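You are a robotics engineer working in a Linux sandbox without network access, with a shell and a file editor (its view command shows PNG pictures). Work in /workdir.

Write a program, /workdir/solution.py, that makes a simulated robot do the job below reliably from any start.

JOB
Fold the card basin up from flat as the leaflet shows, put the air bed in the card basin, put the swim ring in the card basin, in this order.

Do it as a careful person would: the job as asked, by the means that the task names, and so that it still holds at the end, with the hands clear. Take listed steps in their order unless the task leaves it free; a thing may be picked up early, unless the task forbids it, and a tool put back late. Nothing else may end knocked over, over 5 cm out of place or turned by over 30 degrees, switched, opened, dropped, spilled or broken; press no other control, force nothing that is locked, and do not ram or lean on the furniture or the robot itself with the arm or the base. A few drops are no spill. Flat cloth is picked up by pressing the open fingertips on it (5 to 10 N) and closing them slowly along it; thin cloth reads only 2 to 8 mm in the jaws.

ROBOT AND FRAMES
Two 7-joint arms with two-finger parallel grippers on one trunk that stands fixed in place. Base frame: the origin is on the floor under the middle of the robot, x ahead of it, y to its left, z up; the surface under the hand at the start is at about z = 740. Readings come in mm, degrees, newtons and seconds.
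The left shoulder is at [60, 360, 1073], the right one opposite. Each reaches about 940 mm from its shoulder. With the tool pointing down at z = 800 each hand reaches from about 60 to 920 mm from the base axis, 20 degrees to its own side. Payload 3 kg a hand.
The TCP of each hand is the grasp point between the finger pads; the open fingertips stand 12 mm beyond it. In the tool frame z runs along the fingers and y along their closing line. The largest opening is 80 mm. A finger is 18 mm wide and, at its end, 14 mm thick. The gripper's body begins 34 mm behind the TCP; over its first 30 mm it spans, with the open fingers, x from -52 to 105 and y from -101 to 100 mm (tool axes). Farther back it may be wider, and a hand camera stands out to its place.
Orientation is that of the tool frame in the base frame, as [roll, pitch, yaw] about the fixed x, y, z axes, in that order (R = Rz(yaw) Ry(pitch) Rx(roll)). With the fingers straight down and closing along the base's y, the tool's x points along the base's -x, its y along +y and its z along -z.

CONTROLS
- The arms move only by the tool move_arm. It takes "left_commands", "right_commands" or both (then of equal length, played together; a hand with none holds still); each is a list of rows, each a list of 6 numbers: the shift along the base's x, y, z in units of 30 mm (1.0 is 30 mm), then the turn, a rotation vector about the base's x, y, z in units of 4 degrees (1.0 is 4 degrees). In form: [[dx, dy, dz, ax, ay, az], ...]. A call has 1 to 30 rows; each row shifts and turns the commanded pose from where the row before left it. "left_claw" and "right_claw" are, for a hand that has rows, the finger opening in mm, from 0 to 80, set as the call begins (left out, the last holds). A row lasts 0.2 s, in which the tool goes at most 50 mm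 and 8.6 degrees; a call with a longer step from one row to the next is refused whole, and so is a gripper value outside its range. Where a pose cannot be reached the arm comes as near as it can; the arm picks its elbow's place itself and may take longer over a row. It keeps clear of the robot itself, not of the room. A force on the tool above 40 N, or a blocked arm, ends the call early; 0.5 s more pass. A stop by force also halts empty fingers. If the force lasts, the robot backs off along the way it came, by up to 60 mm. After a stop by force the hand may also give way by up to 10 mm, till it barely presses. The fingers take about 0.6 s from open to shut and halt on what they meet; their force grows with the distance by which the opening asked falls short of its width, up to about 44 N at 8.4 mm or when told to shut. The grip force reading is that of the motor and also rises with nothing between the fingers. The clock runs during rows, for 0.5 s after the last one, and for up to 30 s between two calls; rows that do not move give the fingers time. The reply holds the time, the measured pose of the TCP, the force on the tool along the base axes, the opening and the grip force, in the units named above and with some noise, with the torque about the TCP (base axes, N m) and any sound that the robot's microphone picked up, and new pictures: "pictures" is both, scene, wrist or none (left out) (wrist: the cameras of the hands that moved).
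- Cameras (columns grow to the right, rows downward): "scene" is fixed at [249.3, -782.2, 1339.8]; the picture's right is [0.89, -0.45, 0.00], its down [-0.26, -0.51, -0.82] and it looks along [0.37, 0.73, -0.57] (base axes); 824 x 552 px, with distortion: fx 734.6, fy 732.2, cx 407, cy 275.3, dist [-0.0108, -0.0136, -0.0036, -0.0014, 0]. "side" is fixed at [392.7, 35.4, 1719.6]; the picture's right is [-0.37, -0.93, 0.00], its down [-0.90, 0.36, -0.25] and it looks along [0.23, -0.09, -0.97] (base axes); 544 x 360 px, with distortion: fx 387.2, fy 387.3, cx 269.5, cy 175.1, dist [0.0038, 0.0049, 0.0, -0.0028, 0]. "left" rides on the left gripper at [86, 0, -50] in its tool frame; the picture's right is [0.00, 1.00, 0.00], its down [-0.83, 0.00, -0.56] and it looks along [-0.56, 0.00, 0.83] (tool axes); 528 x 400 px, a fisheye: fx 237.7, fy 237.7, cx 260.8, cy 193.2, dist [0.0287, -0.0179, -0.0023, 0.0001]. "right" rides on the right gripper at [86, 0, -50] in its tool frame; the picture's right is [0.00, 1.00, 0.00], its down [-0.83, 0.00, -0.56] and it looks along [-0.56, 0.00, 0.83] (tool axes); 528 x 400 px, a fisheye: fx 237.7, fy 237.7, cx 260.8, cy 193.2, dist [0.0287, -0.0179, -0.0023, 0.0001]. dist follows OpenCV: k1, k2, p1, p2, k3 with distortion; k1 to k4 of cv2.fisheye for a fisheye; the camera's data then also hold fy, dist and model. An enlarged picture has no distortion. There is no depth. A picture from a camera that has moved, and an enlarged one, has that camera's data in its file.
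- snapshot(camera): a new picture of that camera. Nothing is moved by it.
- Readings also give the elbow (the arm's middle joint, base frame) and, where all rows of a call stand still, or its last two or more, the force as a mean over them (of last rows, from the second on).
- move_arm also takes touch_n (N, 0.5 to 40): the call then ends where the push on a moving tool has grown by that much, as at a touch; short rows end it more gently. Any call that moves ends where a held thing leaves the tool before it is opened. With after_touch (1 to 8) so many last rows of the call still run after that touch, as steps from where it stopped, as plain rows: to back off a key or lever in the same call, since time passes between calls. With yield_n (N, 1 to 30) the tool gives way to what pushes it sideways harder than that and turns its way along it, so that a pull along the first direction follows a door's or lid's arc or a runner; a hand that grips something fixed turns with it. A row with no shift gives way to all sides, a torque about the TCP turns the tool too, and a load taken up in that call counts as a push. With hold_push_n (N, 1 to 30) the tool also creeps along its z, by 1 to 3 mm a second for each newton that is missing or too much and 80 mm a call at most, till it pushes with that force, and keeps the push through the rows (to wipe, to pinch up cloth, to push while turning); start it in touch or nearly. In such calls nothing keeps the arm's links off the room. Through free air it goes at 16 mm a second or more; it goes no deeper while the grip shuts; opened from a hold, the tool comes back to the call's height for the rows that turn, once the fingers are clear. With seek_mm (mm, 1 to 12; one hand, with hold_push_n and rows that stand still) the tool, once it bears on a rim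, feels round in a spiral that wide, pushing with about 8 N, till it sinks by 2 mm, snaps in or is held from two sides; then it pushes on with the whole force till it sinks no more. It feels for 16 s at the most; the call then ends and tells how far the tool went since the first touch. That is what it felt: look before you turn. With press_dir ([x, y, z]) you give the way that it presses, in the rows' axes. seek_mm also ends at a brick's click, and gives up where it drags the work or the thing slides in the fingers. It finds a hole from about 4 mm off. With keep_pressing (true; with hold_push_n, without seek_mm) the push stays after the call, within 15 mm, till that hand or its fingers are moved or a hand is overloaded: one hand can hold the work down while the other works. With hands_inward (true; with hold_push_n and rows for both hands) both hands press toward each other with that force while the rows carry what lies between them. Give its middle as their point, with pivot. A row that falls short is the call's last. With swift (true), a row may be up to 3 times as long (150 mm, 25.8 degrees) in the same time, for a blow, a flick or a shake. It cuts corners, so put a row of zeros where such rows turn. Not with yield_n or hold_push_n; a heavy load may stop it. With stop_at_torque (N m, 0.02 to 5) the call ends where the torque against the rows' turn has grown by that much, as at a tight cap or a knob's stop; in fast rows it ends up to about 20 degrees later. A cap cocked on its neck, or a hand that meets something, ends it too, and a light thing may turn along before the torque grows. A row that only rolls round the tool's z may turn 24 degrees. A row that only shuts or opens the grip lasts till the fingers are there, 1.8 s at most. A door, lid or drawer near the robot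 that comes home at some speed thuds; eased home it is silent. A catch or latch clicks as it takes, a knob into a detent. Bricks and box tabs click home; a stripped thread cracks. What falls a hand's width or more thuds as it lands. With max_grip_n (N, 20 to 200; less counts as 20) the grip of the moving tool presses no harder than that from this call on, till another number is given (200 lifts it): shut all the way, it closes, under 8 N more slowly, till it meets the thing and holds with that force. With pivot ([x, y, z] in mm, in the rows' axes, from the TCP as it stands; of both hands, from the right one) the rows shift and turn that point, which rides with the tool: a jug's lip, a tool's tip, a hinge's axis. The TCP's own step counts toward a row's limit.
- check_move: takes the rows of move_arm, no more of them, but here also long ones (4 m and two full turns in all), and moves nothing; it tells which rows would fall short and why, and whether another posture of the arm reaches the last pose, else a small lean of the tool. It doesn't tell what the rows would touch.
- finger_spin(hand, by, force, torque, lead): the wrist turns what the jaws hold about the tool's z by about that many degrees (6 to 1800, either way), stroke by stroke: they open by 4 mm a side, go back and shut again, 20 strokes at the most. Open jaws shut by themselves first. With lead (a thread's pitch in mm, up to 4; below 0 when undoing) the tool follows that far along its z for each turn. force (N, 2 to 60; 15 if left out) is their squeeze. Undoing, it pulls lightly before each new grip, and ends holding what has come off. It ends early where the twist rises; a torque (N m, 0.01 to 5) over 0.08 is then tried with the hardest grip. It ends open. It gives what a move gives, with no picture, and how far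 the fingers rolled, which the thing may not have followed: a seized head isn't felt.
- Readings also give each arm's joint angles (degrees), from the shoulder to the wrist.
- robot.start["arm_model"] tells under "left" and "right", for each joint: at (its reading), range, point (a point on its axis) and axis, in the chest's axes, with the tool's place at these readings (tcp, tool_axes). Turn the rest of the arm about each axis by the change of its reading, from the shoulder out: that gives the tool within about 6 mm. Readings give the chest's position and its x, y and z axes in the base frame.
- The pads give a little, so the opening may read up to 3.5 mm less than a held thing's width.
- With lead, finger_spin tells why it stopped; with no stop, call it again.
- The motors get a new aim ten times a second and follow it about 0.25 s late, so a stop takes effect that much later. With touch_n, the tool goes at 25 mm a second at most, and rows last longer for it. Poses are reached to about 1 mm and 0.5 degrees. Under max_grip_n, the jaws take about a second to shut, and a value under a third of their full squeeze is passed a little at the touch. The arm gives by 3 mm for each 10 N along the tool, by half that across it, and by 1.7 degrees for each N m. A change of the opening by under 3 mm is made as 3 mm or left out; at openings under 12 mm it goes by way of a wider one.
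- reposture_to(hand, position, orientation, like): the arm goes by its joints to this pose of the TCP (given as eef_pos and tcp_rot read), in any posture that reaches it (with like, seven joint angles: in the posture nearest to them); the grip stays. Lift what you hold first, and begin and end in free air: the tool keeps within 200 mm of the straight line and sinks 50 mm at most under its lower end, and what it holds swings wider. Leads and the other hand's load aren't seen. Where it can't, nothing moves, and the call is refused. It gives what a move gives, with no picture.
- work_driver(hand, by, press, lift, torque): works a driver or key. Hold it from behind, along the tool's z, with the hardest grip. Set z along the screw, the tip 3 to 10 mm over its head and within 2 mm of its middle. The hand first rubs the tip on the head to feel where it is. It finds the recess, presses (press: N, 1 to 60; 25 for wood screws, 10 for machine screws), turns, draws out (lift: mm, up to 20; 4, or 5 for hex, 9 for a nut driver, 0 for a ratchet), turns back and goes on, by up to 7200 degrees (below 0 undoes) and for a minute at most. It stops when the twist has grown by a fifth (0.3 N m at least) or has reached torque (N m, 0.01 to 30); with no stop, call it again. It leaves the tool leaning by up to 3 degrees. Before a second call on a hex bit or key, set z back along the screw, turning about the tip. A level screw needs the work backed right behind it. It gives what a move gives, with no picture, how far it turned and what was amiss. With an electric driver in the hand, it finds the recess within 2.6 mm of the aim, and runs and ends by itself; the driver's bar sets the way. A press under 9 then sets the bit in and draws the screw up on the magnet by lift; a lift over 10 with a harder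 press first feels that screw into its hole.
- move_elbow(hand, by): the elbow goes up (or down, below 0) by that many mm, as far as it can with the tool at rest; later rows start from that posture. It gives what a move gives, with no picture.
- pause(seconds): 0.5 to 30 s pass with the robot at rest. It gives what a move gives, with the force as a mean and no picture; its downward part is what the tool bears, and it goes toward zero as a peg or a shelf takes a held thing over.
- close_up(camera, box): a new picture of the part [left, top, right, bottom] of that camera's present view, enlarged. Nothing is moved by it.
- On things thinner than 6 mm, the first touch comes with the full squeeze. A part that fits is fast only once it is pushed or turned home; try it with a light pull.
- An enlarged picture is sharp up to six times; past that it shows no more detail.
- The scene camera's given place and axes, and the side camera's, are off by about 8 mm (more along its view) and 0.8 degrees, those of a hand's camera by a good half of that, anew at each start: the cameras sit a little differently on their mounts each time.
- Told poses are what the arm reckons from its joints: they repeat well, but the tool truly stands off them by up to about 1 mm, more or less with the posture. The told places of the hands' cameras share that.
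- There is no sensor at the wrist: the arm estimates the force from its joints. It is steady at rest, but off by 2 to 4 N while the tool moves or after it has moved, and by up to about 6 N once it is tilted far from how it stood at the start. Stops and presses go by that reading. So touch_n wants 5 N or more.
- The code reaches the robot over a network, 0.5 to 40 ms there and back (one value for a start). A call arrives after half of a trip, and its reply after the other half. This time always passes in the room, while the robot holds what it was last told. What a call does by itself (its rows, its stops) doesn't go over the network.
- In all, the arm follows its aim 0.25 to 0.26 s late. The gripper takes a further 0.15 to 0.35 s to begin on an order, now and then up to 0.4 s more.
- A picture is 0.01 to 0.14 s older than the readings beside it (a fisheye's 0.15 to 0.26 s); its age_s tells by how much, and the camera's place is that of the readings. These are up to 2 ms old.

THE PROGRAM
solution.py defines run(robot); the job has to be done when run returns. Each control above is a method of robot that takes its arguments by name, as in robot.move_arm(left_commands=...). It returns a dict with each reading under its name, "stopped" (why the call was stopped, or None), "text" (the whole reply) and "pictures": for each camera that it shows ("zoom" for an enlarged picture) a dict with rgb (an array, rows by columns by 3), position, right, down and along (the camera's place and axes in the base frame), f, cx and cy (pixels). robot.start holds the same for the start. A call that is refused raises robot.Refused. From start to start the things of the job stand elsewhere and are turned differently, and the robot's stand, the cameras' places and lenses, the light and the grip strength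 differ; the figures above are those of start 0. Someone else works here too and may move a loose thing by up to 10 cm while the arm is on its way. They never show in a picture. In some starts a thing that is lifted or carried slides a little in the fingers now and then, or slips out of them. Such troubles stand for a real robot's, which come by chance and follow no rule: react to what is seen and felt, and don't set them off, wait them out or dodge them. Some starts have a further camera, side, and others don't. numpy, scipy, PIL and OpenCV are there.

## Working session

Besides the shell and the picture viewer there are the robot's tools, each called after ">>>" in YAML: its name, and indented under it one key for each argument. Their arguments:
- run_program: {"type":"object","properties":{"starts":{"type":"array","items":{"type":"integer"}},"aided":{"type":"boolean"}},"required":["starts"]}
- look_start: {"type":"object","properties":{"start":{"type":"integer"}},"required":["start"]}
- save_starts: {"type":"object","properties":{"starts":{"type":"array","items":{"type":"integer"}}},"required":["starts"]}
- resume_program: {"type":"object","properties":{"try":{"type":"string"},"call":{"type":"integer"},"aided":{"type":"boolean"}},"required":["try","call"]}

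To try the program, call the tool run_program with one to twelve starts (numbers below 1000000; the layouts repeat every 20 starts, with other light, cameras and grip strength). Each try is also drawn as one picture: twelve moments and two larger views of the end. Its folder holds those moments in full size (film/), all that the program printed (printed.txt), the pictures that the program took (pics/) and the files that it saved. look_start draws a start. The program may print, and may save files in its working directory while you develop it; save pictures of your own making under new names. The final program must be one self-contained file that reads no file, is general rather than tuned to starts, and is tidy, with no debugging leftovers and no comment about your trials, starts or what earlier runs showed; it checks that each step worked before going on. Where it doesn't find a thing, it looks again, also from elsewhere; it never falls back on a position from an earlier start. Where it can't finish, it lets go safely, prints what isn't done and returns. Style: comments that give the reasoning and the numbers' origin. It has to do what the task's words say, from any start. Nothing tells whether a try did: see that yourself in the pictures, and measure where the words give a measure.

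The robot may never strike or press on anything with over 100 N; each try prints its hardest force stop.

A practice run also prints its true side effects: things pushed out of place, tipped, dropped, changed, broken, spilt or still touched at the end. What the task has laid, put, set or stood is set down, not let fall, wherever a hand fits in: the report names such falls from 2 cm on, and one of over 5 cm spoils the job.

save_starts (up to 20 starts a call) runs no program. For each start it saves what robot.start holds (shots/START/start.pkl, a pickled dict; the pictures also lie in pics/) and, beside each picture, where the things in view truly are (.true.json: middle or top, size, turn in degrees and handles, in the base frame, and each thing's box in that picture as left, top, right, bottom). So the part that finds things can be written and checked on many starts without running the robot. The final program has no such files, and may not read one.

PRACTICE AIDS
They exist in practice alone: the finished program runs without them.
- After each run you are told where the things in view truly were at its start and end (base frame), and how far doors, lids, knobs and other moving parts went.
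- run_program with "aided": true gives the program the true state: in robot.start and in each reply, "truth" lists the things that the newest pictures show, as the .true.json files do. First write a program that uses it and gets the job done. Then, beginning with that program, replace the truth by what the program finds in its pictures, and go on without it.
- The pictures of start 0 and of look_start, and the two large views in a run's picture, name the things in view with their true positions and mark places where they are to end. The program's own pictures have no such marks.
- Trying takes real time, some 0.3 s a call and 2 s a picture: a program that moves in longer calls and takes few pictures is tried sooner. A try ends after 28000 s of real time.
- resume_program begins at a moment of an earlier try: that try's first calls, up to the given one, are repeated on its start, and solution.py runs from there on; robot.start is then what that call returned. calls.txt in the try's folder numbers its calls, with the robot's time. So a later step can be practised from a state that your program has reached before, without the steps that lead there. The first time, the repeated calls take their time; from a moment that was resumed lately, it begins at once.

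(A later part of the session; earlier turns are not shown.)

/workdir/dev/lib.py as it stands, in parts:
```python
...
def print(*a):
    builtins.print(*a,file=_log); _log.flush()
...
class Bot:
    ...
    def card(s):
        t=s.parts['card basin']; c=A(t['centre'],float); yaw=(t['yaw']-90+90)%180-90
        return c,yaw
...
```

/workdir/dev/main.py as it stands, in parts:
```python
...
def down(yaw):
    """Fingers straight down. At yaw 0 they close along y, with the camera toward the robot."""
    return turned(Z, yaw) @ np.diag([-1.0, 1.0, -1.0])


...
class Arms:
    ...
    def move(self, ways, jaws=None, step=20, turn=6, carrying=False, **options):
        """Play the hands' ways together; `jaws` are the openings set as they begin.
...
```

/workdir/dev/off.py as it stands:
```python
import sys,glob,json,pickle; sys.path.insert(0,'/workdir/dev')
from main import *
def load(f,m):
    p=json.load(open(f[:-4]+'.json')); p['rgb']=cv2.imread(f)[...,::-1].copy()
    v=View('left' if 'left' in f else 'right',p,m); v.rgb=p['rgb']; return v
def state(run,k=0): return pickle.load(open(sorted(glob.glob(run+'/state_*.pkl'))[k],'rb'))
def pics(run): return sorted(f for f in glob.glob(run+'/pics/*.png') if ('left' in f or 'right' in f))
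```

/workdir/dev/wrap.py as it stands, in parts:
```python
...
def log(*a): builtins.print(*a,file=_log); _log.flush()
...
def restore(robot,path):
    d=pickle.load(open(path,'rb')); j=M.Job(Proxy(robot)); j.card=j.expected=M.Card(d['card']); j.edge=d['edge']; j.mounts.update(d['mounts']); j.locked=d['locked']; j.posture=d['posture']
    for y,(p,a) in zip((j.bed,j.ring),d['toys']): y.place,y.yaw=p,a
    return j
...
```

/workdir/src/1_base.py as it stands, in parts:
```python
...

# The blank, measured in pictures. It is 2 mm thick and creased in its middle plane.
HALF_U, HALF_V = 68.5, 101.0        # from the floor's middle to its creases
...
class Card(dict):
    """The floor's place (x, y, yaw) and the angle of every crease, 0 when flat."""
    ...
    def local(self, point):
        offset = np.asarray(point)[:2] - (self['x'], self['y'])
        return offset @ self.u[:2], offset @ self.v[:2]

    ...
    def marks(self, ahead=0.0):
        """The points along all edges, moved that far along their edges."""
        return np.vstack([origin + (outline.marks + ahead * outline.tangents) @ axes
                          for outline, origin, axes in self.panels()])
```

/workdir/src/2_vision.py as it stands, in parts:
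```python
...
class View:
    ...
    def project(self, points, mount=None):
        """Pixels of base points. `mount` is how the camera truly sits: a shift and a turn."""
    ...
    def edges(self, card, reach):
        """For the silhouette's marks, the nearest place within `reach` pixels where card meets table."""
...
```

View /workdir/tmp/v.png

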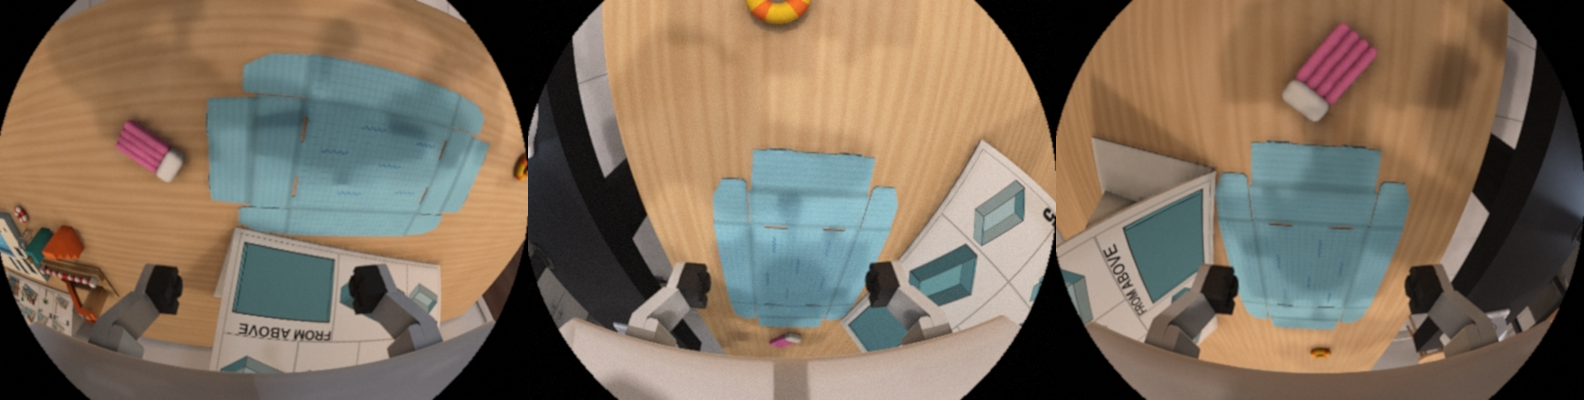

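```bash
cd /workdir; python3 - <<'P'
import sys; sys.path.insert(0,'dev')
from off import *
run='runs/060_start11'; s=state(run); fs=pics(run); card=Card(s['card'])
vs=[load(f,s['mounts']) for f in fs[:6]]
ims=[]
for v in vs:
    ch,px,n=v.edges(card,4); m=card.marks()[ch]; r=-((v.project(m)-px)*n).sum(1); print(v.hand,len(r),r.mean().round(2),r.std().round(2))
    a=np.full((300,460,3),255,np.uint8)
    for p,q in zip(m,r):
        u,w=card.local(p); col=(0,0,255) if q>0 else (255,0,0); cv2.circle(a,(int(230-w),int(150-u)),max(1,int(abs(q)*5)),col,1)
    ims.append(a)
cv2.imwrite('tmp/v.png',np.vstack([np.hstack(ims[:3]),np.hstack(ims[3:])]))
a=cv2.imread('start0/pics/000_scene.png')[150:330,170:330]; 
d=pickle.load(open('shots/4/start.pkl','rb'))['pictures']['scene']['rgb'][...,::-1]
cv2.imwrite('tmp/w.png',cv2.resize(d[120:400,100:420],None,fx=2.5,fy=2.5,interpolation=cv2.INTER_CUBIC))
P
```

```text
left 215 -0.11 0.58
right 120 0.14 0.39
left 218 -0.05 0.42
right 220 0.01 0.37
left 210 -0.03 0.43
right 215 -0.01 0.4
```

View /workdir/tmp/v.png

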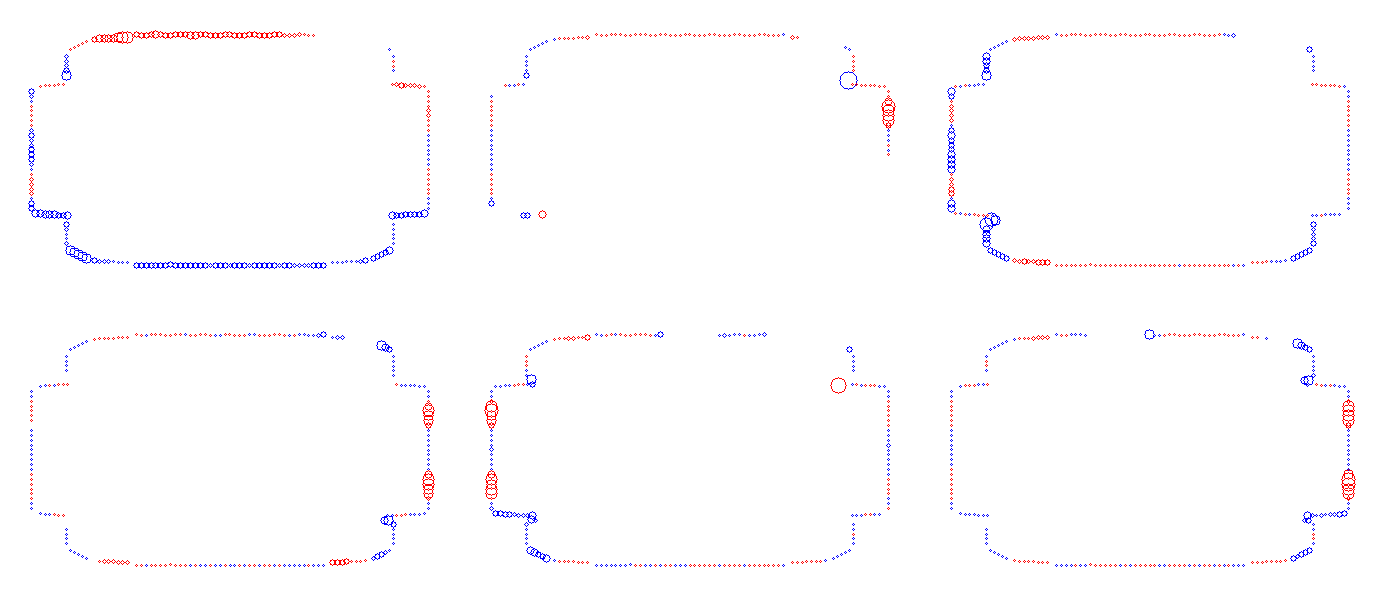

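View /workdir/tmp/w.png

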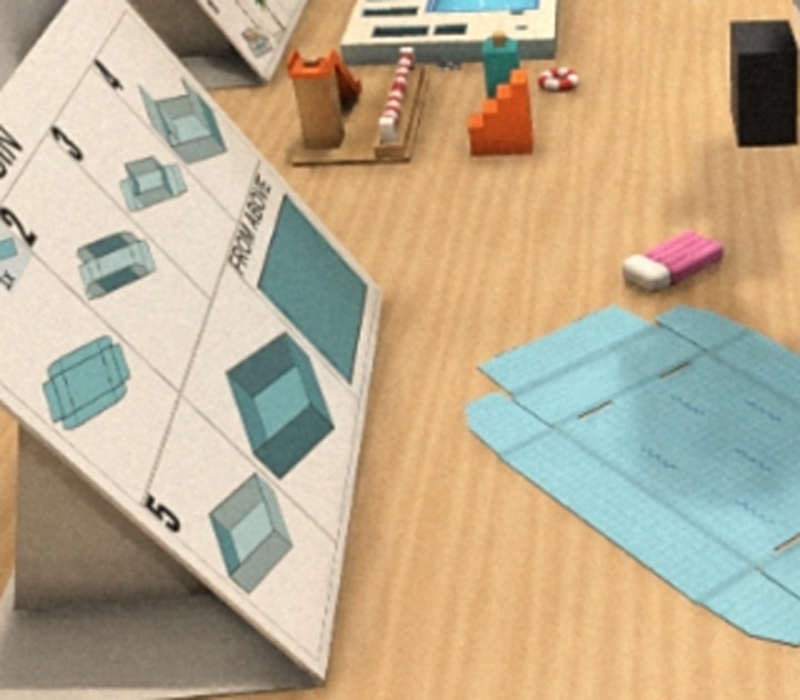

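```bash
cd /workdir; cat > solution.py <<'E'
import sys; sys.path.insert(0,'/workdir/dev')
import wrap
from main import *
def run(robot):
    j=wrap.restore(robot,'/workdir/runs/060_start11/state_011.pkl'); a=j.arms
    for z in (730,738):
        p=np.array([255,220,z+12.])
        a.move({'left':[(p+80*Z,down(0)),(p,down(0))]},{'left':0})
        a.move({'left':[(p+30*X,down(0))]},step=1.5,touch_n=5); wrap.log(a.reading['left_eef_pos'],a.reading['left_contact_force'])
        a.move({'left':[(p,down(0))]})
    a.move({'left':[(p+[40,60,50],down(-45))]})
    robot.close_up(camera='left',box=[0,100,260,300]); robot.snapshot(camera='left')
E
```

```text
(no output)
```

>>> resume_program:
  try: "runs/060_start11"
  call: 11
  aided: true

```text
start 11: the program crashed; ended at 18 s after 1 calls; force stops 0; side effects: none; picture: runs/061_start11/film.png
truly, at the start (base frame, mm): card basin middle [484.0, 42.0, 741.0], turned -94.0 degrees; air bed middle [462.0, -224.0, 749.0], turned -39.0 degrees; card basin top [488.0, 42.0, 742.0], turned -94.0 degrees; swim ring middle [461.0, 389.0, 749.0], turned -113.0 degrees; card basin right back ear middle [566.0, -92.0, 741.0], turned to 0.0 degrees (shut 90.0, open 0.0); card basin leaflet middle [730.0, 42.0, 873.0], turned -107.0 degrees; card basin right inner wall middle [473.0, -133.0, 741.0], turned to 0.0 degrees (shut 90.0, open 0.0); card basin right wall top middle [474.0, -108.0, 741.0], turned to 0.0 degrees (shut 90.0, open 0.0); card basin right outer wall middle [476.0, -82.0, 741.0], turned to 0.0 degrees (shut 90.0, open 0.0); card basin left inner wall middle [496.0, 218.0, 741.0], turned to 0.0 degrees (shut 90.0, open 0.0); card basin left wall top middle [494.0, 192.0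, 741.0], turned to 0.0 degrees (shut 90.0, open 0.0); card basin back wall middle [576.0, 36.0, 741.0], turned to -0.0 degrees (shut 90.0, open 0.0); card basin left outer wall middle [493.0, 167.0, 741.0], turned to 0.0 degrees (shut 90.0, open 0.0); card basin left back ear middle [583.0, 165.0, 741.0], turned to 0.0 degrees (shut 90.0, open 0.0); card basin left front ear middle [403.0, 177.0, 741.0], turned to 0.0 degrees (shut 90.0, open 0.0); card basin right front ear middle [385.0, -80.0, 741.0], turned to 0.0 degrees (shut 90.0, open 0.0)
truly, at the end (base frame, mm): card basin middle [484.0, 42.0, 741.0], turned -94.0 degrees; air bed middle [462.0, -224.0, 749.0], turned -39.0 degrees; card basin top [488.0, 42.0, 742.0], turned -94.0 degrees; swim ring middle [461.0, 389.0, 749.0], turned -113.0 degrees; card basin left front ear middle [403.0, 177.0, 741.0], turned to 0.0 degrees (shut 90.0, open 0.0); card basin right inner wall middle [473.0, -133.0, 741.0], turned to 0.0 degrees (shut 90.0, open 0.0); card basin right wall top middle [474.0, -108.0, 741.0], turned to 0.0 degrees (shut 90.0, open 0.0); card basin right outer wall middle [476.0, -82.0, 741.0], turned to 0.0 degrees (shut 90.0, open 0.0); card basin right front ear middle [385.0, -80.0, 741.0], turned to 0.0 degrees (shut 90.0, open 0.0); card basin right back ear middle [566.0, -92.0, 741.0], turned to 0.0 degrees (shut 90.0, open 0.0); card basin left inner wall middle [496.0, 218.0, 741.0], turned to 0.0 degrees (shut 90.0, open 0.0); card basin left wall top middle [494.0, 192.0, 741.0], turned to 0.0 degrees (shut 90.0, open 0.0); card basin left outer wall middle [493.0, 167.0, 741.0], turned to 0.0 degrees (shut 90.0, open 0.0); card basin front wall middle [393.0, 49.0, 741.0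], turned to 0.0 degrees (shut 90.0, open 0.0); card basin back wall middle [576.0, 36.0, 741.0], turned to -0.0 degrees (shut 90.0, open 0.0); card basin left back ear middle [583.0, 165.0, 741.0], turned to 0.0 degrees (shut 90.0, open 0.0)
truly, parts that move: card basin right back ear turns from 90 (shut) to 0 (open) degrees: 0 at the start, 0 to 0 on the way, 0 at the end; card basin right inner wall turns from 90 (shut) to 0 (open) degrees: 0 at the start, 0 to 0 on the way, 0 at the end; card basin right wall top turns from 90 (shut) to 0 (open) degrees: 0 at the start, 0 to 0 on the way, 0 at the end; card basin right outer wall turns from 90 (shut) to 0 (open) degrees: 0 at the start, 0 to 0 on the way, 0 at the end; card basin left inner wall turns from 90 (shut) to 0 (open) degrees: 0 at the start, 0 to 0 on the way, 0 at the end; card basin left wall top turns from 90 (shut) to 0 (open) degrees: 0 at the start, 0 to 0 on the way, 0 at the end; card basin back wall turns from 90 (shut) to 0 (open) degrees: -0 at the start, -0 to -0 on the way, -0 at the end; card basin left outer wall turns from 90 (shut) to 0 (open) degrees: 0 at the start, 0 to 0 on the way, 0 at the end
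Traceback (most recent call last):
  File "solution.py", line 8, in run
    a.move({'left':[(p+80*Z,down(0)),(p,down(0))]},{'left':0})
    ~~~~~~^^^^^^^^^^^^^^^^^^^^^^^^^^^^^^^^^^^^^^^^^^^^^^^^^^^^
  File "/workdir/dev/main.py", line 478, in move
    raise Snag(stopped or 'a pose is out of reach')
main.Snag: a pose is out of reach
```

```bash
cd /workdir; cut -c1-120 runs/061*/log.txt; ./v2 left zoom
```

```text
#1 [18]  l:(308,226,841) F(0,0,0) w0.0 s17(174,-50,22,39) >> left hand out of reach, approached as far as the arm can: rTraceback (most recent call last):
  File "<stdin>", line 7, in <module>
IndexError: list index out of range
```

```bash
cd /workdir && cat mk && cat dev/wrap.py && cat src/1_base.py
```

```text
#!/bin/bash
# builds dev/main.py from src; with "final" also copies it to solution.py, with "dev" makes the logging wrapper
cd /workdir; cat src/[1-9]_*.py > dev/main.py; python3 -c "import sys; sys.path.insert(0,'dev'); import main" || exit 1
[ "$1" = final ] && cp dev/main.py solution.py
[ "$1" = dev ] && printf "import sys; sys.path.insert(0,'/workdir/dev')\nfrom wrap import run\n" > solution.py
exit 0
"""dev only: logs calls and estimates against truth"""
import sys,pickle,builtins,traceback,time
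import numpy as np, kin
import main as M
A=np.array
_log=open('log.txt','w')
def log(*a): builtins.print(*a,file=_log); _log.flush()
M.print=lambda *a: (log('!!',*a),builtins.print(*a))
def I(v): return '('+','.join(f'{x:.0f}'.replace('-0','0') for x in v)+')'
SKIP={'call','move','grip','take_posture','go','views','<listcomp>','<lambda>','achieve','run'}
class Proxy:
    def __init__(s,r): s.r=r; s.start=r.start; s.Refused=r.Refused; s.truth={}; s.n=0; s.note(r.start); s.last=r.start
    def note(s,r):
        for t in r.get('truth') or []:
            if 'top' not in t: s.truth[t['name']]=dict(t,t=r.get('t'))
    def __getattr__(s,name):
        def go(**k):
            who=[f'{f.name}:{f.lineno}' for f in traceback.extract_stack() if f.filename.endswith('main.py') and f.name not in SKIP]
            s.n+=1
            try: r=getattr(s.r,name)(**k)
            except s.Refused as e: log(f'#{s.n}',who[-1:],name,'REFUSED',str(e)[:150]); raise
            s.note(r); s.last=r
            if name in('move_arm','reposture_to','pause'):
                extra=[l for l in r['text'].split('\n') if not l.startswith(('left_','right_','t:','chest','left joints','right joints','stops so far'))]
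                hs=[h for h in M.HANDS if r[h+'_eef_pos'][2]<860 or any(any(abs(x)>1e-6 for x in row) for row in k.get(h+'_commands',[])) or k.get('hand')==h]
                if name!='pause' or extra: log(f"#{s.n} [{r['t']:.0f}] {who[-1] if who else ''}",*[f"{h[0]}:{I(r[h+'_eef_pos'])} F{I(r[h+'_contact_force'])} w{r[h+'_gripper_width']:.1f} s{kin.swivel(h,r[h+'_joint angles']):.0f}{I(r[h+'_joint angles'][3:7])}" for h in hs],('>> '+'|'.join(extra)[:200]) if extra else '')
            return r
        return go
def true_card(p,ref):
    T=p.truth
    if 'card basin' not in T: return None
    t=T['card basin']; yaw=t['yaw']-90; yaw=ref['yaw']+M.wrapped(yaw-ref['yaw'],180)
    c=M.Card(x=t['centre'][0],y=t['centre'][1],yaw=yaw)
    flip=1 if abs(M.wrapped(t['yaw']+90-yaw))<90 else -1
    for n,q in T.items():
        if 'now' not in q or not n.startswith('card basin') or q['t']!=t['t']: continue
        e=flip*(1 if 'left' in n else -1); sd=flip*(1 if 'back' in n else -1)
        k=('ear',sd,e) if 'ear' in n else ('flap',e,0) if 'outer' in n else ('flap',e,1) if 'top' in n else ('flap',e,2) if 'inner' in n else ('wall',sd)
        c[k]=q['now']
    return c
def show(c):
    g=lambda ks:' '.join(f"{c[k]:.0f}".replace('-0','0') if k in c else '?' for k in ks)
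    return f"({c['x']:.1f},{c['y']:.1f},{c['yaw']:.1f}) W {g(M.WALLS)} E {g(M.EARS)} R {g(M.FLAPS[-1])} L {g(M.FLAPS[1])}"
def report(j,what):
    p=j.robot; t=true_card(p,j.card); o=''
    for toy in(j.bed,j.ring):
        q=p.truth.get(toy.name)
        if toy.place is not None: o+=f" {toy.name[-4:]}{I(toy.place[:2])}"+(f"e{I(toy.place[:2]-A(q['centre'][:2]))}" if q else '')
    log(f'== #{p.n} {what} est',show(j.card),o)
    if t: log('        true',show(t))
    pickle.dump(dict(card=dict(j.card),edge=j.edge,mounts=j.mounts,locked=j.locked,posture=j.posture,toys=[(y.place,y.yaw) for y in(j.bed,j.ring)],true=t and dict(t)),open(f'state_{p.n:03d}.pkl','wb'))
def hook(name):
    f=getattr(M.Job,name)
    def g(j,*a,**k):
        t0=time.process_time(); r=f(j,*a,**k); report(j,name)
        if name=='survey': log('   edge',j.edge,{h:np.round(m,2).tolist() for h,m in j.mounts.items()})
        return r
    setattr(M.Job,name,g)
hook('survey'); hook('look')
def restore(robot,path):
    d=pickle.load(open(path,'rb')); j=M.Job(Proxy(robot)); j.card=j.expected=M.Card(d['card']); j.edge=d['edge']; j.mounts.update(d['mounts']); j.locked=d['locked']; j.posture=d['posture']
    for y,(p,a) in zip((j.bed,j.ring),d['toys']): y.place,y.yaw=p,a
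    return j
def run(robot):
    try: M.run(Proxy(robot))
    except Exception: log(traceback.format_exc()); raise
"""Fold a roll-end card basin with two hands, then put the air bed and the swim ring in it.

Units are mm, degrees and newtons. The card's own frame has u across the floor (away
from the robot), v along it (to the robot's left) and its height above the table.
A `side` is -1 for the near long wall and +1 for the far one, an `end` -1 for the
right and +1 for the left.
"""
import re
from dataclasses import dataclass

import cv2
import numpy as np
from scipy.optimize import least_squares
from scipy.spatial.transform import Rotation

X, Y, Z = np.eye(3)
HANDS = ('left', 'right')
END = {'left': 1, 'right': -1}
OTHER = {'left': 'right', 'right': 'left'}

TABLE = 740.0       # height of the table top, from the robot's description
TIP = 12.0          # the fingertips stand this far beyond the TCP
FINGER = 14.0       # a finger's thickness along the closing line
PALM = 34.0         # the gripper's body begins this far behind the TCP

# The blank, measured in pictures. It is 2 mm thick and creased in its middle plane.
HALF_U, HALF_V = 68.5, 101.0        # from the floor's middle to its creases
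WALL = 46.5                         # a long wall, from crease to edge
EAR_V = 98.0                        # the ears' creases
OUTER, TOP, INNER = 47.0, 5.0, 45.6  # an end flap: outer wall, wall top, inner wall


class Snag(Exception):
    """A move or a check has failed; the step may be tried again."""


def turned(axis, degrees):
    return Rotation.from_rotvec(np.asarray(axis, float) * degrees, degrees=True).as_matrix()


def down(yaw):
    """Fingers straight down. At yaw 0 they close along y, with the camera toward the robot."""
    return turned(Z, yaw) @ np.diag([-1.0, 1.0, -1.0])


def across(hand, yaw=0.0):
    """Fingers down and closing across a card of this yaw, the camera on the hand's outer side."""
    return down(yaw - 90 * END[hand])


def ray(degrees, first=np.array([1.0, 0.0]), second=np.array([0.0, 1.0])):
    """The unit vector that many degrees from `first` toward `second`."""
    return np.cos(np.radians(degrees)) * first + np.sin(np.radians(degrees)) * second


def wrapped(degrees, period=360):
    return (degrees + period / 2) % period - period / 2


# ---------------------------------------------------------------- the card

class Outline:
    """A panel's polygon in its own plane, with points every 5 mm along its edges."""

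    def __init__(self, corners):
        corners = np.array(corners, float)
        rim, marks, tangents = [], [], []
        for a, b in zip(corners, np.roll(corners, -1, axis=0)):
            length = np.linalg.norm(b - a)
            rim += list(np.linspace(a, b, int(length / 20) + 1, endpoint=False))
            count = int(length / 5)
            marks += list(np.linspace(a, b, count + 1, endpoint=False)[1:])
            tangents += [(b - a) / length] * count
        self.rim, self.marks, self.tangents = np.array(rim), np.array(marks), np.array(tangents)


def strip(root, tip, length):
    return Outline([(-root, 0), (root, 0), (tip, length), (-tip, length)])


FLOOR_PANEL = Outline([(u * HALF_U, v * HALF_V) for u, v in ((-1, -1), (1, -1), (1, 1), (-1, 1))])
WALL_PANEL = strip(98.7, 98.7, WALL)
EAR_PANEL = Outline([(1.5, 0), (44.5, 0), (42, 42), (29.5, 65.4), (1.5, 65.4)])
FLAP_PANELS = ((strip(69.3, 69.3, OUTER), OUTER), (strip(69.3, 66, TOP), TOP),
               (strip(66, 63.5, INNER), INNER))

PLACE = ['x', 'y', 'yaw']
WALLS = [('wall', side) for side in (-1, 1)]
EARS = [('ear', side, end) for side in (-1, 1) for end in (-1, 1)]
FLAPS = {end: [('flap', end, crease) for crease in range(3)] for end in (-1, 1)}


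class Card(dict):
    """The floor's place (x, y, yaw) and the angle of every crease, 0 when flat."""

    @classmethod
    def flat(cls, x, y, yaw):
        return cls(dict.fromkeys(WALLS + EARS + FLAPS[-1] + FLAPS[1], 0.0), x=x, y=y, yaw=yaw)

    def changed(self, values):
        return Card({**self, **values})

    def half_turned(self):
        """The same card with its sides and ends named the other way round."""
        card = self.changed({'yaw': wrapped(self['yaw'] + 180)})
        for _, side in WALLS:
            card['wall', side] = self['wall', -side]
        for _, side, end in EARS:
            card['ear', side, end] = self['ear', -side, -end]
        for _, end, crease in FLAPS[-1] + FLAPS[1]:
            card['flap', end, crease] = self['flap', -end, crease]
        return card

    @property
    def u(self):
        return ray(self['yaw'], X, Y)

    @property
    def v(self):
        return ray(self['yaw'] + 90, X, Y)

    def point(self, u=0.0, v=0.0, height=0.0):
        return np.array([self['x'], self['y'], TABLE + height]) + u * self.u + v * self.v

    def local(self, point):
        offset = np.asarray(point)[:2] - (self['x'], self['y'])
        return offset @ self.u[:2], offset @ self.v[:2]

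    def panels(self):
        """Each panel as its outline, its origin and its two axes."""
        middle, u, v = self.point(height=1), self.u, self.v
        yield FLOOR_PANEL, middle, np.array([u, v])
        for side in (-1, 1):
            root, angle = middle + side * HALF_U * u, self['wall', side]
            up, inward = ray(angle, side * u, Z), ray(angle + 90, side * u, Z)
            yield WALL_PANEL, root, np.array([v, up])
            for end in (-1, 1):
                out = ray(self['ear', side, end], end * v, inward)
                yield EAR_PANEL, root + end * EAR_V * v, np.array([up, out])
        for end in (-1, 1):
            root, angle = middle + end * HALF_V * v, 0.0
            for crease, (outline, length) in zip(FLAPS[end], FLAP_PANELS):
                angle += self[crease]
                out = ray(angle, end * v, Z)
                yield outline, root, np.array([u, out])
                root = root + length * out

    def rims(self):
        return [origin + outline.rim @ axes for outline, origin, axes in self.panels()]

    def marks(self, ahead=0.0):
        """The points along all edges, moved that far along their edges."""
        return np.vstack([origin + (outline.marks + ahead * outline.tangents) @ axes
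                          for outline, origin, axes in self.panels()])
```

```bash
cd /workdir && cat src/2_vision.py
```

```text
# ---------------------------------------------------------------- seeing

def sampled(image, pixels):
    pixels = pixels.astype(np.float32)
    return cv2.remap(image, pixels[..., 0], pixels[..., 1], cv2.INTER_LINEAR)


def opened(mask, size):
    return cv2.morphologyEx(mask.astype(np.uint8), cv2.MORPH_OPEN, np.ones((size, size), np.uint8))


def blobs(mask):
    """The (row, column) indices of each connected part of a mask, the largest first."""
    count, labels = cv2.connectedComponents(mask.astype(np.uint8))
    sizes = np.bincount(labels.ravel(), minlength=count)[1:]
    return [np.argwhere(labels == label + 1) for label in np.argsort(-sizes)[:6]]


class View:
    """A picture of a hand's camera, sorted into colours by ratios that shadows don't change."""

    def __init__(self, hand, picture, mounts):
        self.hand, self.lens, self.mounts = hand, picture, mounts
        self.place = np.array(picture['position'], float)
        self.axes = np.array([picture[name] for name in ('right', 'down', 'along')], float).T
        rgb = cv2.GaussianBlur(picture['rgb'].astype(np.float32), (0, 0), 0.8)
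        r, g, b = np.moveaxis(rgb + 1, -1, 0)
        lit = rgb.max(axis=-1) > 25
        self.warmth = r - b     # linear in the colour, so half-way is the middle of a blurred edge
        self.colours = {name: (mask & lit).astype(np.float32) for name, mask in {
            'card': (g > 1.22 * r) & (b > 1.15 * r),
            'wood': (r > 1.3 * b) & (r > g) & (r < 1.6 * g) & (g > 1.1 * b) & (g < 2.2 * b),
            'yellow': (g > 2.6 * b) & (r > g) & (r < 1.55 * g),
            'orange': (r > 3.2 * b) & (r >= 1.55 * g),
            'pink': (r > 1.4 * g) & (b > 1.1 * g),
            'white': (r < 1.3 * b) & (g < 1.15 * r) & (g > 70),
        }.items()}

    def project(self, points, mount=None):
        """Pixels of base points. `mount` is how the camera truly sits: a shift and a turn."""
        mount = self.mounts[self.hand] if mount is None else mount
        local = ((points - self.place) @ self.axes - mount[:3]) @ turned(mount[3:], 1)
        radius = np.hypot(local[..., 0], local[..., 1]) + 1e-9
        angle = np.arctan2(radius, local[..., 2])
        held = np.minimum(angle, 1.2)   # the lens's polynomial holds only within its picture
        scale = angle * np.polyval([*self.lens['dist'][3::-1], 1], held ** 2) / radius
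        return np.stack([self.lens['cx'] + self.lens['f'] * scale * local[..., 0],
                         self.lens['cy'] + self.lens['fy'] * scale * local[..., 1]], axis=-1)

    def shows(self, colour, points):
        return sampled(self.colours[colour], self.project(points)) > 0.5

    def silhouette(self, card):
        rims = card.rims()
        pixels = np.round(16 * self.project(np.vstack(rims))).astype(np.int32)
        mask = np.zeros(self.warmth.shape, np.uint8)
        for polygon in np.split(pixels, np.cumsum([len(rim) for rim in rims])[:-1]):
            cv2.fillPoly(mask, [polygon], 1, shift=4)
        return mask

    def agreement(self, card):
        """Pixels of card colour inside the model's silhouette, less those of bare table."""
        inside = self.silhouette(card) > 0
        return float(self.colours['card'][inside].sum() - self.colours['wood'][inside].sum())

    def border(self, card):
        """Which marks lie on the silhouette, with their pixels and outward normals."""
        pixels = self.project(card.marks())
        along = self.project(card.marks(ahead=1)) - pixels
        normals = along[:, ::-1] * (1, -1) / (np.linalg.norm(along, axis=1, keepdims=True) + 1e-9)
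        beside = pixels[:, None] + np.array([-2.5, 2.5])[:, None] * normals[:, None]
        covered = sampled(self.silhouette(card), beside) > 0
        chosen = np.flatnonzero(covered[:, 0] != covered[:, 1])
        return chosen, pixels[chosen], (normals * np.where(covered[:, :1], 1, -1))[chosen]

    def edges(self, card, reach):
        """For the silhouette's marks, the nearest place within `reach` pixels where card meets table."""
        chosen, pixels, normals = self.border(card)
        if not len(chosen):
            return chosen, pixels, normals
        steps = np.arange(-reach - 3, reach + 3.1, 0.5)
        lines = pixels[:, None] + steps[:, None] * normals[:, None]
        warmth = sampled(self.warmth, lines)
        # Judge each place by the colours 3 pixels (6 steps) to either side, clear of the blur.
        inner, outer = warmth[:, :-13], warmth[:, 13:]
        before, after = warmth[:, 6:-7] - (inner + outer) / 2, warmth[:, 7:-6] - (inner + outer) / 2
        good = ((sampled(self.colours['card'], lines)[:, :-13] > 0.5)
                & (sampled(self.colours['wood'], lines)[:, 13:] > 0.5) & (before <= 0) & (after > 0))
        offsets = np.where(good, steps[6:-7] + 0.5 * before / np.minimum(before - after, -1e-6), np.inf)
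        offset = offsets[np.arange(len(chosen)), np.abs(offsets).argmin(axis=1)]
        found = np.isfinite(offset)
        return chosen[found], pixels[found] + offset[found, None] * normals[found], normals[found]

    def misfit(self, card):
        """How many of the silhouette's marks the picture bears out, and how many it contradicts."""
        _, pixels, normals = self.border(card)
        if not len(pixels):
            return 0, 0
        beside = pixels[:, None] + np.array([-3.0, 3.0])[:, None] * normals[:, None]
        cyan, wood = (sampled(self.colours[name], beside) > 0.5 for name in ('card', 'wood'))
        return int((cyan[:, 0] & wood[:, 1]).sum()), int((wood[:, 0] | cyan[:, 1]).sum())


def rough_fit(views, guess, free):
    """Walk the free values, in shrinking steps, to where the silhouette covers the most card."""
    def score(card):
        # A small price on straying keeps an angle that no view shows at its expected value.
        return (sum(view.agreement(card) for view in views)
                - sum(2 * abs(card[key] - guess[key]) for key in free if key not in PLACE))

    card, best = guess, score(guess)
    for step in (24, 12, 6, 3):
        improved = True
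        while improved:
            improved = False
            for key in free:
                for change in (step, -step):
                    trial = card.changed({key: card[key] + change / (3 if key == 'yaw' else 1)})
                    if key in PLACE or 0 <= trial[key] <= 150:
                        value = score(trial)
                        if value > best:
                            card, best, improved = trial, value, True
    return card


def fine_fit(views, card, free, mounts=None):
    """Lay the silhouette on the edges in the pictures. Given `mounts`, fit and update them too."""
    def unpack(values):
        fitted = dict(zip(HANDS, values[len(free):].reshape(-1, 6)))
        return card.changed(dict(zip(free, values))), fitted

    def residuals(values, matches):
        trial, fitted = unpack(values)
        marks = trial.marks()
        gaps = [((view.project(marks[chosen], fitted.get(view.hand)) - pixels) * normals).sum(axis=1)
                for view, (chosen, pixels, normals) in zip(views, matches)]
        return np.concatenate(gaps + [(values - expected) / spread])

    values = np.array([card[key] for key in free], float)
    spread = [100.0 if key in PLACE else 10.0 for key in free]
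    if mounts:
        values = np.concatenate([values, np.zeros(12)])
        spread += 2 * ([5.0] * 3 + [0.5] * 3)   # the stated errors of a hand's camera
    expected, spread = values.copy(), np.array(spread)
    for reach, softness in ((14, 4.0), (7, 1.5), (4, 0.6), (3, 0.5)):
        matches = [view.edges(unpack(values)[0], reach) for view in views]
        values = least_squares(residuals, values, args=(matches,), loss='cauchy', f_scale=softness,
                               max_nfev=12).x
        if mounts:
            mounts.update(unpack(values)[1])
    return unpack(values)[0]


def fits(views, card):
    """Whether the pictures bear out this card along at least 400 mm of edge, and little else."""
    agreeing, contradicting = np.sum([view.misfit(card) for view in views], axis=0)
    return agreeing >= 80 and contradicting <= 0.12 * agreeing


def table_grid(height, pitch):
    """Points over the part of the table that the arms reach."""
    xs, ys = np.meshgrid(np.arange(150.0, 900, pitch), np.arange(-620.0, 620, pitch), indexing='ij')
    return np.stack([xs, ys, np.full(xs.shape, TABLE + height)], axis=-1)


def find_blank(views):
    """The flat blank, from the largest patch of its colour; the leaflet's drawings are far smaller."""
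    grid = table_grid(1, 4)
    patches = blobs(opened(np.any([view.shows('card', grid) for view in views], axis=0), 3))
    if not patches or len(patches[0]) * 4 ** 2 < 15000:     # a fifth of the blank's area
        return None
    x, y, _ = grid[tuple(patches[0].T)].mean(axis=0)
    trials = [rough_fit(views, Card.flat(x, y, yaw), PLACE) for yaw in (-60, 0, 60)]
    card = max(trials, key=lambda trial: sum(view.agreement(trial) for view in views))
    return card.changed({'yaw': wrapped(card['yaw'], 180)})


def find_edge(views):
    """The x of the table's front edge, which runs along y: where the wood ends for good."""
    grid = table_grid(0, 2)
    found = []
    for view in views:
        near = grid[:, np.abs(grid[0, :, 1] - view.place[1]) < 220]
        wood = opened(view.shows('wood', near), 5) > 0
        seen = sampled(np.ones_like(view.warmth), view.project(near)) > 0.5
        cyan = view.shows('card', near)
        for column in np.flatnonzero(wood.any(axis=0)):
            first = wood[:, column].argmax()
            before = slice(max(first - 10, 0), first)
            if first and seen[before, column].all() and not cyan[before, column].any():
                found.append(near[first, column, 0] - 1)
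    found = np.array(found)
    if len(found) < 40:
        return None
    # The arms hide parts of the edge, so take the value on which most columns agree.
    mode = found[np.argmax([(np.abs(found - x) <= 3).sum() for x in found])]
    agreeing = found[np.abs(found - mode) <= 4]
    return float(agreeing.mean()) if len(agreeing) >= 40 else None


@dataclass
class Toy:
    name: str
    width: float                # between the jaws
    length: float
    spot: float                 # its v in the basin, which leaves room for the fingers
    place: np.ndarray = None    # where it was last seen, on the table's plane
    yaw: float = 0.0            # of its length

    def patches(self, view, grid):
        """Patches of the grid, at half the toy's height, that have its colours."""
        if self.name == 'swim ring':
            yellow = view.shows('yellow', grid)
            painted = cv2.morphologyEx((yellow | view.shows('orange', grid)).astype(np.uint8),
                                       cv2.MORPH_CLOSE, np.ones((3, 3), np.uint8))
            yield from (patch for patch in blobs(painted) if yellow[tuple(patch.T)].mean() > 0.3)
            return
        pink, white = view.shows('pink', grid), view.shows('white', grid)
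        for tubes in blobs(opened(pink, 3)):
            if len(tubes) * 2 ** 2 > 0.35 * self.width * self.length:
                # The white pillow covers one end of the pink tubes.
                near = np.linalg.norm(grid - grid[tuple(tubes.T)].mean(axis=0), axis=-1) < 62
                yield blobs(opened((pink | white) & near, 3))[0]

    def find(self, views):
        """Take the toy's place from the steepest view that shows it whole. False if none does."""
        grid, sightings = table_grid(10, 2), []
        for view in views:
            for patch in self.patches(view, grid):
                points = grid[tuple(patch.T)][:, :2].astype(np.float32)
                middle, sides, angle = cv2.minAreaRect(points)
                slant = np.linalg.norm(view.place[:2] - middle) / (view.place[2] - TABLE)
                # Seen aslant, the toy's 18 mm of height add to its outline on both sides alike.
                excess = np.sort(sides) - (self.width, self.length)
                if slant < 2 and np.all((-9 < excess) & (excess < 8 + 18 * slant)):
                    sightings.append((slant, middle, angle + 90 * (sides[1] > sides[0])))
        if sightings:
            _, middle, self.yaw = min(sightings)
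            self.place = np.array([*middle, TABLE])
        return bool(sightings)
```

```bash
cd /workdir && cat src/3_arms.py src/4_geom.py
```

```text
# ---------------------------------------------------------------- moving

def lean_and_yaw(hand, rotation):
    """A tool's orientation as a lean from straight down and a yaw within the wrist's range."""
    axis = np.cross(-Z, rotation[:, 2])
    sine = np.linalg.norm(axis)
    lean = axis / max(sine, 1e-9) * np.degrees(np.arctan2(sine, -rotation[2, 2]))
    back = turned(lean, -1) @ -rotation[:, 0]
    middle = -50 * END[hand]    # of the last joint's travel
    return lean, middle + wrapped(np.degrees(np.arctan2(back[1], back[0])) - middle)


class Arms:
    """Moves the hands through absolute poses, and counts the clicks that are heard."""

    def __init__(self, robot):
        self.robot, self.reading, self.clicks = robot, robot.start, 0
        self.aim = {hand: self.measured(hand) for hand in HANDS}

    def measured(self, hand):
        rotation = Rotation.from_euler('xyz', self.reading[hand + '_tcp_rot'], degrees=True)
        return np.array(self.reading[hand + '_eef_pos'], float), rotation.as_matrix()

    def width(self, hand):
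        return self.reading[hand + '_gripper_width']

    def call(self, control, **arguments):
        try:
            self.reading = getattr(self.robot, control)(**arguments)
        except self.robot.Refused as refusal:
            raise Snag(f'{control} was refused: {refusal}') from refusal
        self.clicks += sum(line.count('click') for line in self.reading['text'].split('\n')
                           if line.startswith('heard'))

    def track(self, hand, way, step, turn):
        """One pose a row. `way` lists (position, rotation) or (position, rotation, rows)."""
        poses = [self.aim[hand]]
        for position, rotation, *rows in way:
            start = poses[-1][0]
            (lean0, yaw0), (lean1, yaw1) = (lean_and_yaw(hand, r) for r in (poses[-1][1], rotation))
            needed = max(np.linalg.norm(position - start) / step,
                         np.hypot(np.linalg.norm(lean1 - lean0), yaw1 - yaw0) / turn)
            count = rows[0] if rows else max(1, int(np.ceil(needed)))
            for share in np.arange(1, count + 1) / count:
                poses.append((start + share * (position - start),
                              turned(lean0 + share * (lean1 - lean0), 1) @ down(yaw0 + share * (yaw1 - yaw0))))
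        return poses[1:]

    def rows(self, hand, poses):
        return [[*map(float, (p1 - p0) / 30), *map(float, Rotation.from_matrix(r1 @ r0.T).as_rotvec(degrees=True) / 4)]
                for (p0, r0), (p1, r1) in zip([self.aim[hand]] + poses, poses)]

    def move(self, ways, jaws=None, step=20, turn=6, carrying=False, **options):
        """Play the hands' ways together; `jaws` are the openings set as they begin.

        The robot also stops when a springy flap leaves the fingers. That only counts
        when `carrying`; otherwise the rest of the way is played from there.
        """
        tracks = {hand: self.track(hand, ways.get(hand, []), step, turn) or [self.aim[hand]] for hand in HANDS}
        length = max(map(len, tracks.values()))
        tracks = {hand: poses + poses[-1:] * (length - len(poses)) for hand, poses in tracks.items()}
        claws = {hand + '_claw': float(opening) for hand, opening in (jaws or {}).items()}
        done = 0
        while done < length:
            parts = {hand: poses[done:done + 30] for hand, poses in tracks.items()}
            self.call('move_arm', **{hand + '_commands': self.rows(hand, parts[hand]) for hand in HANDS},
                      **claws, **options)
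            stopped, text, claws = self.reading['stopped'], self.reading['text'], {}
            if not stopped and 'out of reach' not in text:
                self.aim = {hand: poses[-1] for hand, poses in parts.items()}
                done += 30
                continue
            self.aim = {hand: self.measured(hand) for hand in HANDS}
            left_tool = re.search(r'row (\d+).*held thing left', text)
            if left_tool and not carrying:
                done += max(1, int(left_tool.group(1)))
            elif stopped and not left_tool and 'touch_n' in options:
                return
            else:
                raise Snag(stopped or 'a pose is out of reach')

    def grip(self, hand, opening, rows=1, **options):
        """Set the jaws with the hands at rest. A row that shuts them lasts till they are there."""
        self.move({hand: [(*self.aim[hand], rows)]}, {hand: opening}, **options)

    def drawn_back(self, hand, distance):
        position, rotation = self.aim[hand]
        return position - distance * rotation[:, 2], rotation

    def raised(self, hand, height):
        position, rotation = self.aim[hand]
        return np.array([*position[:2], max(position[2], height)]), rotation

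    def take_posture(self, hand, joints):
        """Keep the tool where it is and bring the arm into the posture nearest to these joints."""
        position, rotation = self.aim[hand]
        try:
            self.call('reposture_to', hand=hand, position=position.tolist(), like=list(joints),
                      orientation=Rotation.from_matrix(rotation).as_euler('xyz', degrees=True).tolist())
        except Snag:
            pass    # nothing has moved, and the rows will tell if this posture won't do


# ---------------------------------------------------------------- where the fingers go

class LongWall:
    """Poses at one long wall, by its angle from flat, for a hand that closes across it at v."""

    def __init__(self, card, side, v, hand, lift=0.0):
        self.crease = card.point(side * HALF_U, v, 1 + lift)
        self.out, self.upright = side * card.u, across(hand, card['yaw'])

    def along(self, angle):
        return ray(angle, self.out, Z)

    def face(self, angle):
        """The normal of the wall's inner face."""
        return self.along(angle + 90)

    def outside(self, angle, radius=WALL):
        """A point on the wall's outer face; by default its edge."""
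        return self.crease + radius * self.along(angle) - self.face(angle)

    def tool(self, angle):
        return turned(np.cross(self.out, Z), angle - 90) @ self.upright

    def grip(self, angle, radius=34.0):
        """The fingers in the wall's plane, the TCP that far from the crease."""
        return self.crease + radius * self.along(angle), self.tool(angle)

    def pad(self, point, angle, opening, depth, gap=0.0):
        """The outer finger's pad `gap` short of a point, its tip `depth` past it, leaning like a wall."""
        return point + (opening / 2 - gap) * self.face(angle) - (depth - TIP) * self.along(angle), self.tool(angle)


def ear_pose(card, side, end, wall_angle, ear_angle, opening):
    """The pose at which a finger's back pushes an ear that stands at this angle.

    The fingers lie parallel to the ear's crease and touch it 38 mm out, short of its
    slanted corner. They start 40 degrees round, so that only the finger's edge touches
    and the hand stays off the wall, and end flat against the ear.
    """
    up, inward = ray(wall_angle, side * card.u, Z), ray(wall_angle + 90, side * card.u, Z)

    def way(angle):
        return ray(angle, end * card.v, inward)

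    heading = 40 + ear_angle * 50 / 90
    closing, sideways, reach = way(heading), way(heading - 90), opening / 2 + FINGER
    tips = (card.point(side * HALF_U, end * EAR_V, 1) + 38 * way(ear_angle) + 1.5 * way(ear_angle - 90)
            - reach * closing + 9 * sideways)    # 9: half a finger's width
    lowest = tips[2] - reach * abs(closing[2]) - 9 * abs(sideways[2])
    position = tips + up * ((TABLE + 5 - lowest) / up[2] + TIP)     # 5 mm clear of the table
    return position, np.stack([sideways, np.cross(-up, sideways), -up], axis=1)


class EndFlap:
    """Poses at one end flap for a hand that closes along v.

    Points are (out, height): outward from the floor's end crease, and above the table.
    """

    def __init__(self, card, end):
        self.card, self.end = card, end

    def pose(self, point, lean, offset):
        """The fingertips at `point`, leaning outward; `offset` picks the spot on the closing line."""
        out, height = np.asarray(point, float) + TIP * ray(90 - lean) - offset * ray(-lean)
        return (self.card.point(0, self.end * (HALF_V + out), height),
                turned(self.card.u, -self.end * lean) @ down(self.card['yaw']))

    @staticmethod
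    def tip(tilt, outer, inner):
        """The flap's free edge, by the floor's tilt about its other end and the walls' angles to it."""
        return ((-2 * HALF_V, 0) + 2 * HALF_V * ray(tilt) + ray(tilt + 90) + OUTER * ray(tilt + outer)
                + TOP * ray(tilt + (outer + inner) / 2) + INNER * ray(tilt + inner))

    @staticmethod
    def over(angle, radius):
        """A point on the inner wall's back as it swings over the upright outer wall."""
        return (0, 1 + OUTER) + radius * ray(angle) + ray(angle - 90)


def gap_to(card, point, half_u, half_v):
    """How far a point lies outside a rectangle round the card's middle."""
    u, v = card.local(point)
    return np.hypot(max(abs(u) - half_u, 0), max(abs(v) - half_v, 0))


def between(first, last, count):
    """Cards on the straight way from one place to another, without the first."""
    return [first.changed({key: first[key] + share * (last[key] - first[key]) for key in PLACE})
            for share in np.arange(1, count + 1) / count]
```

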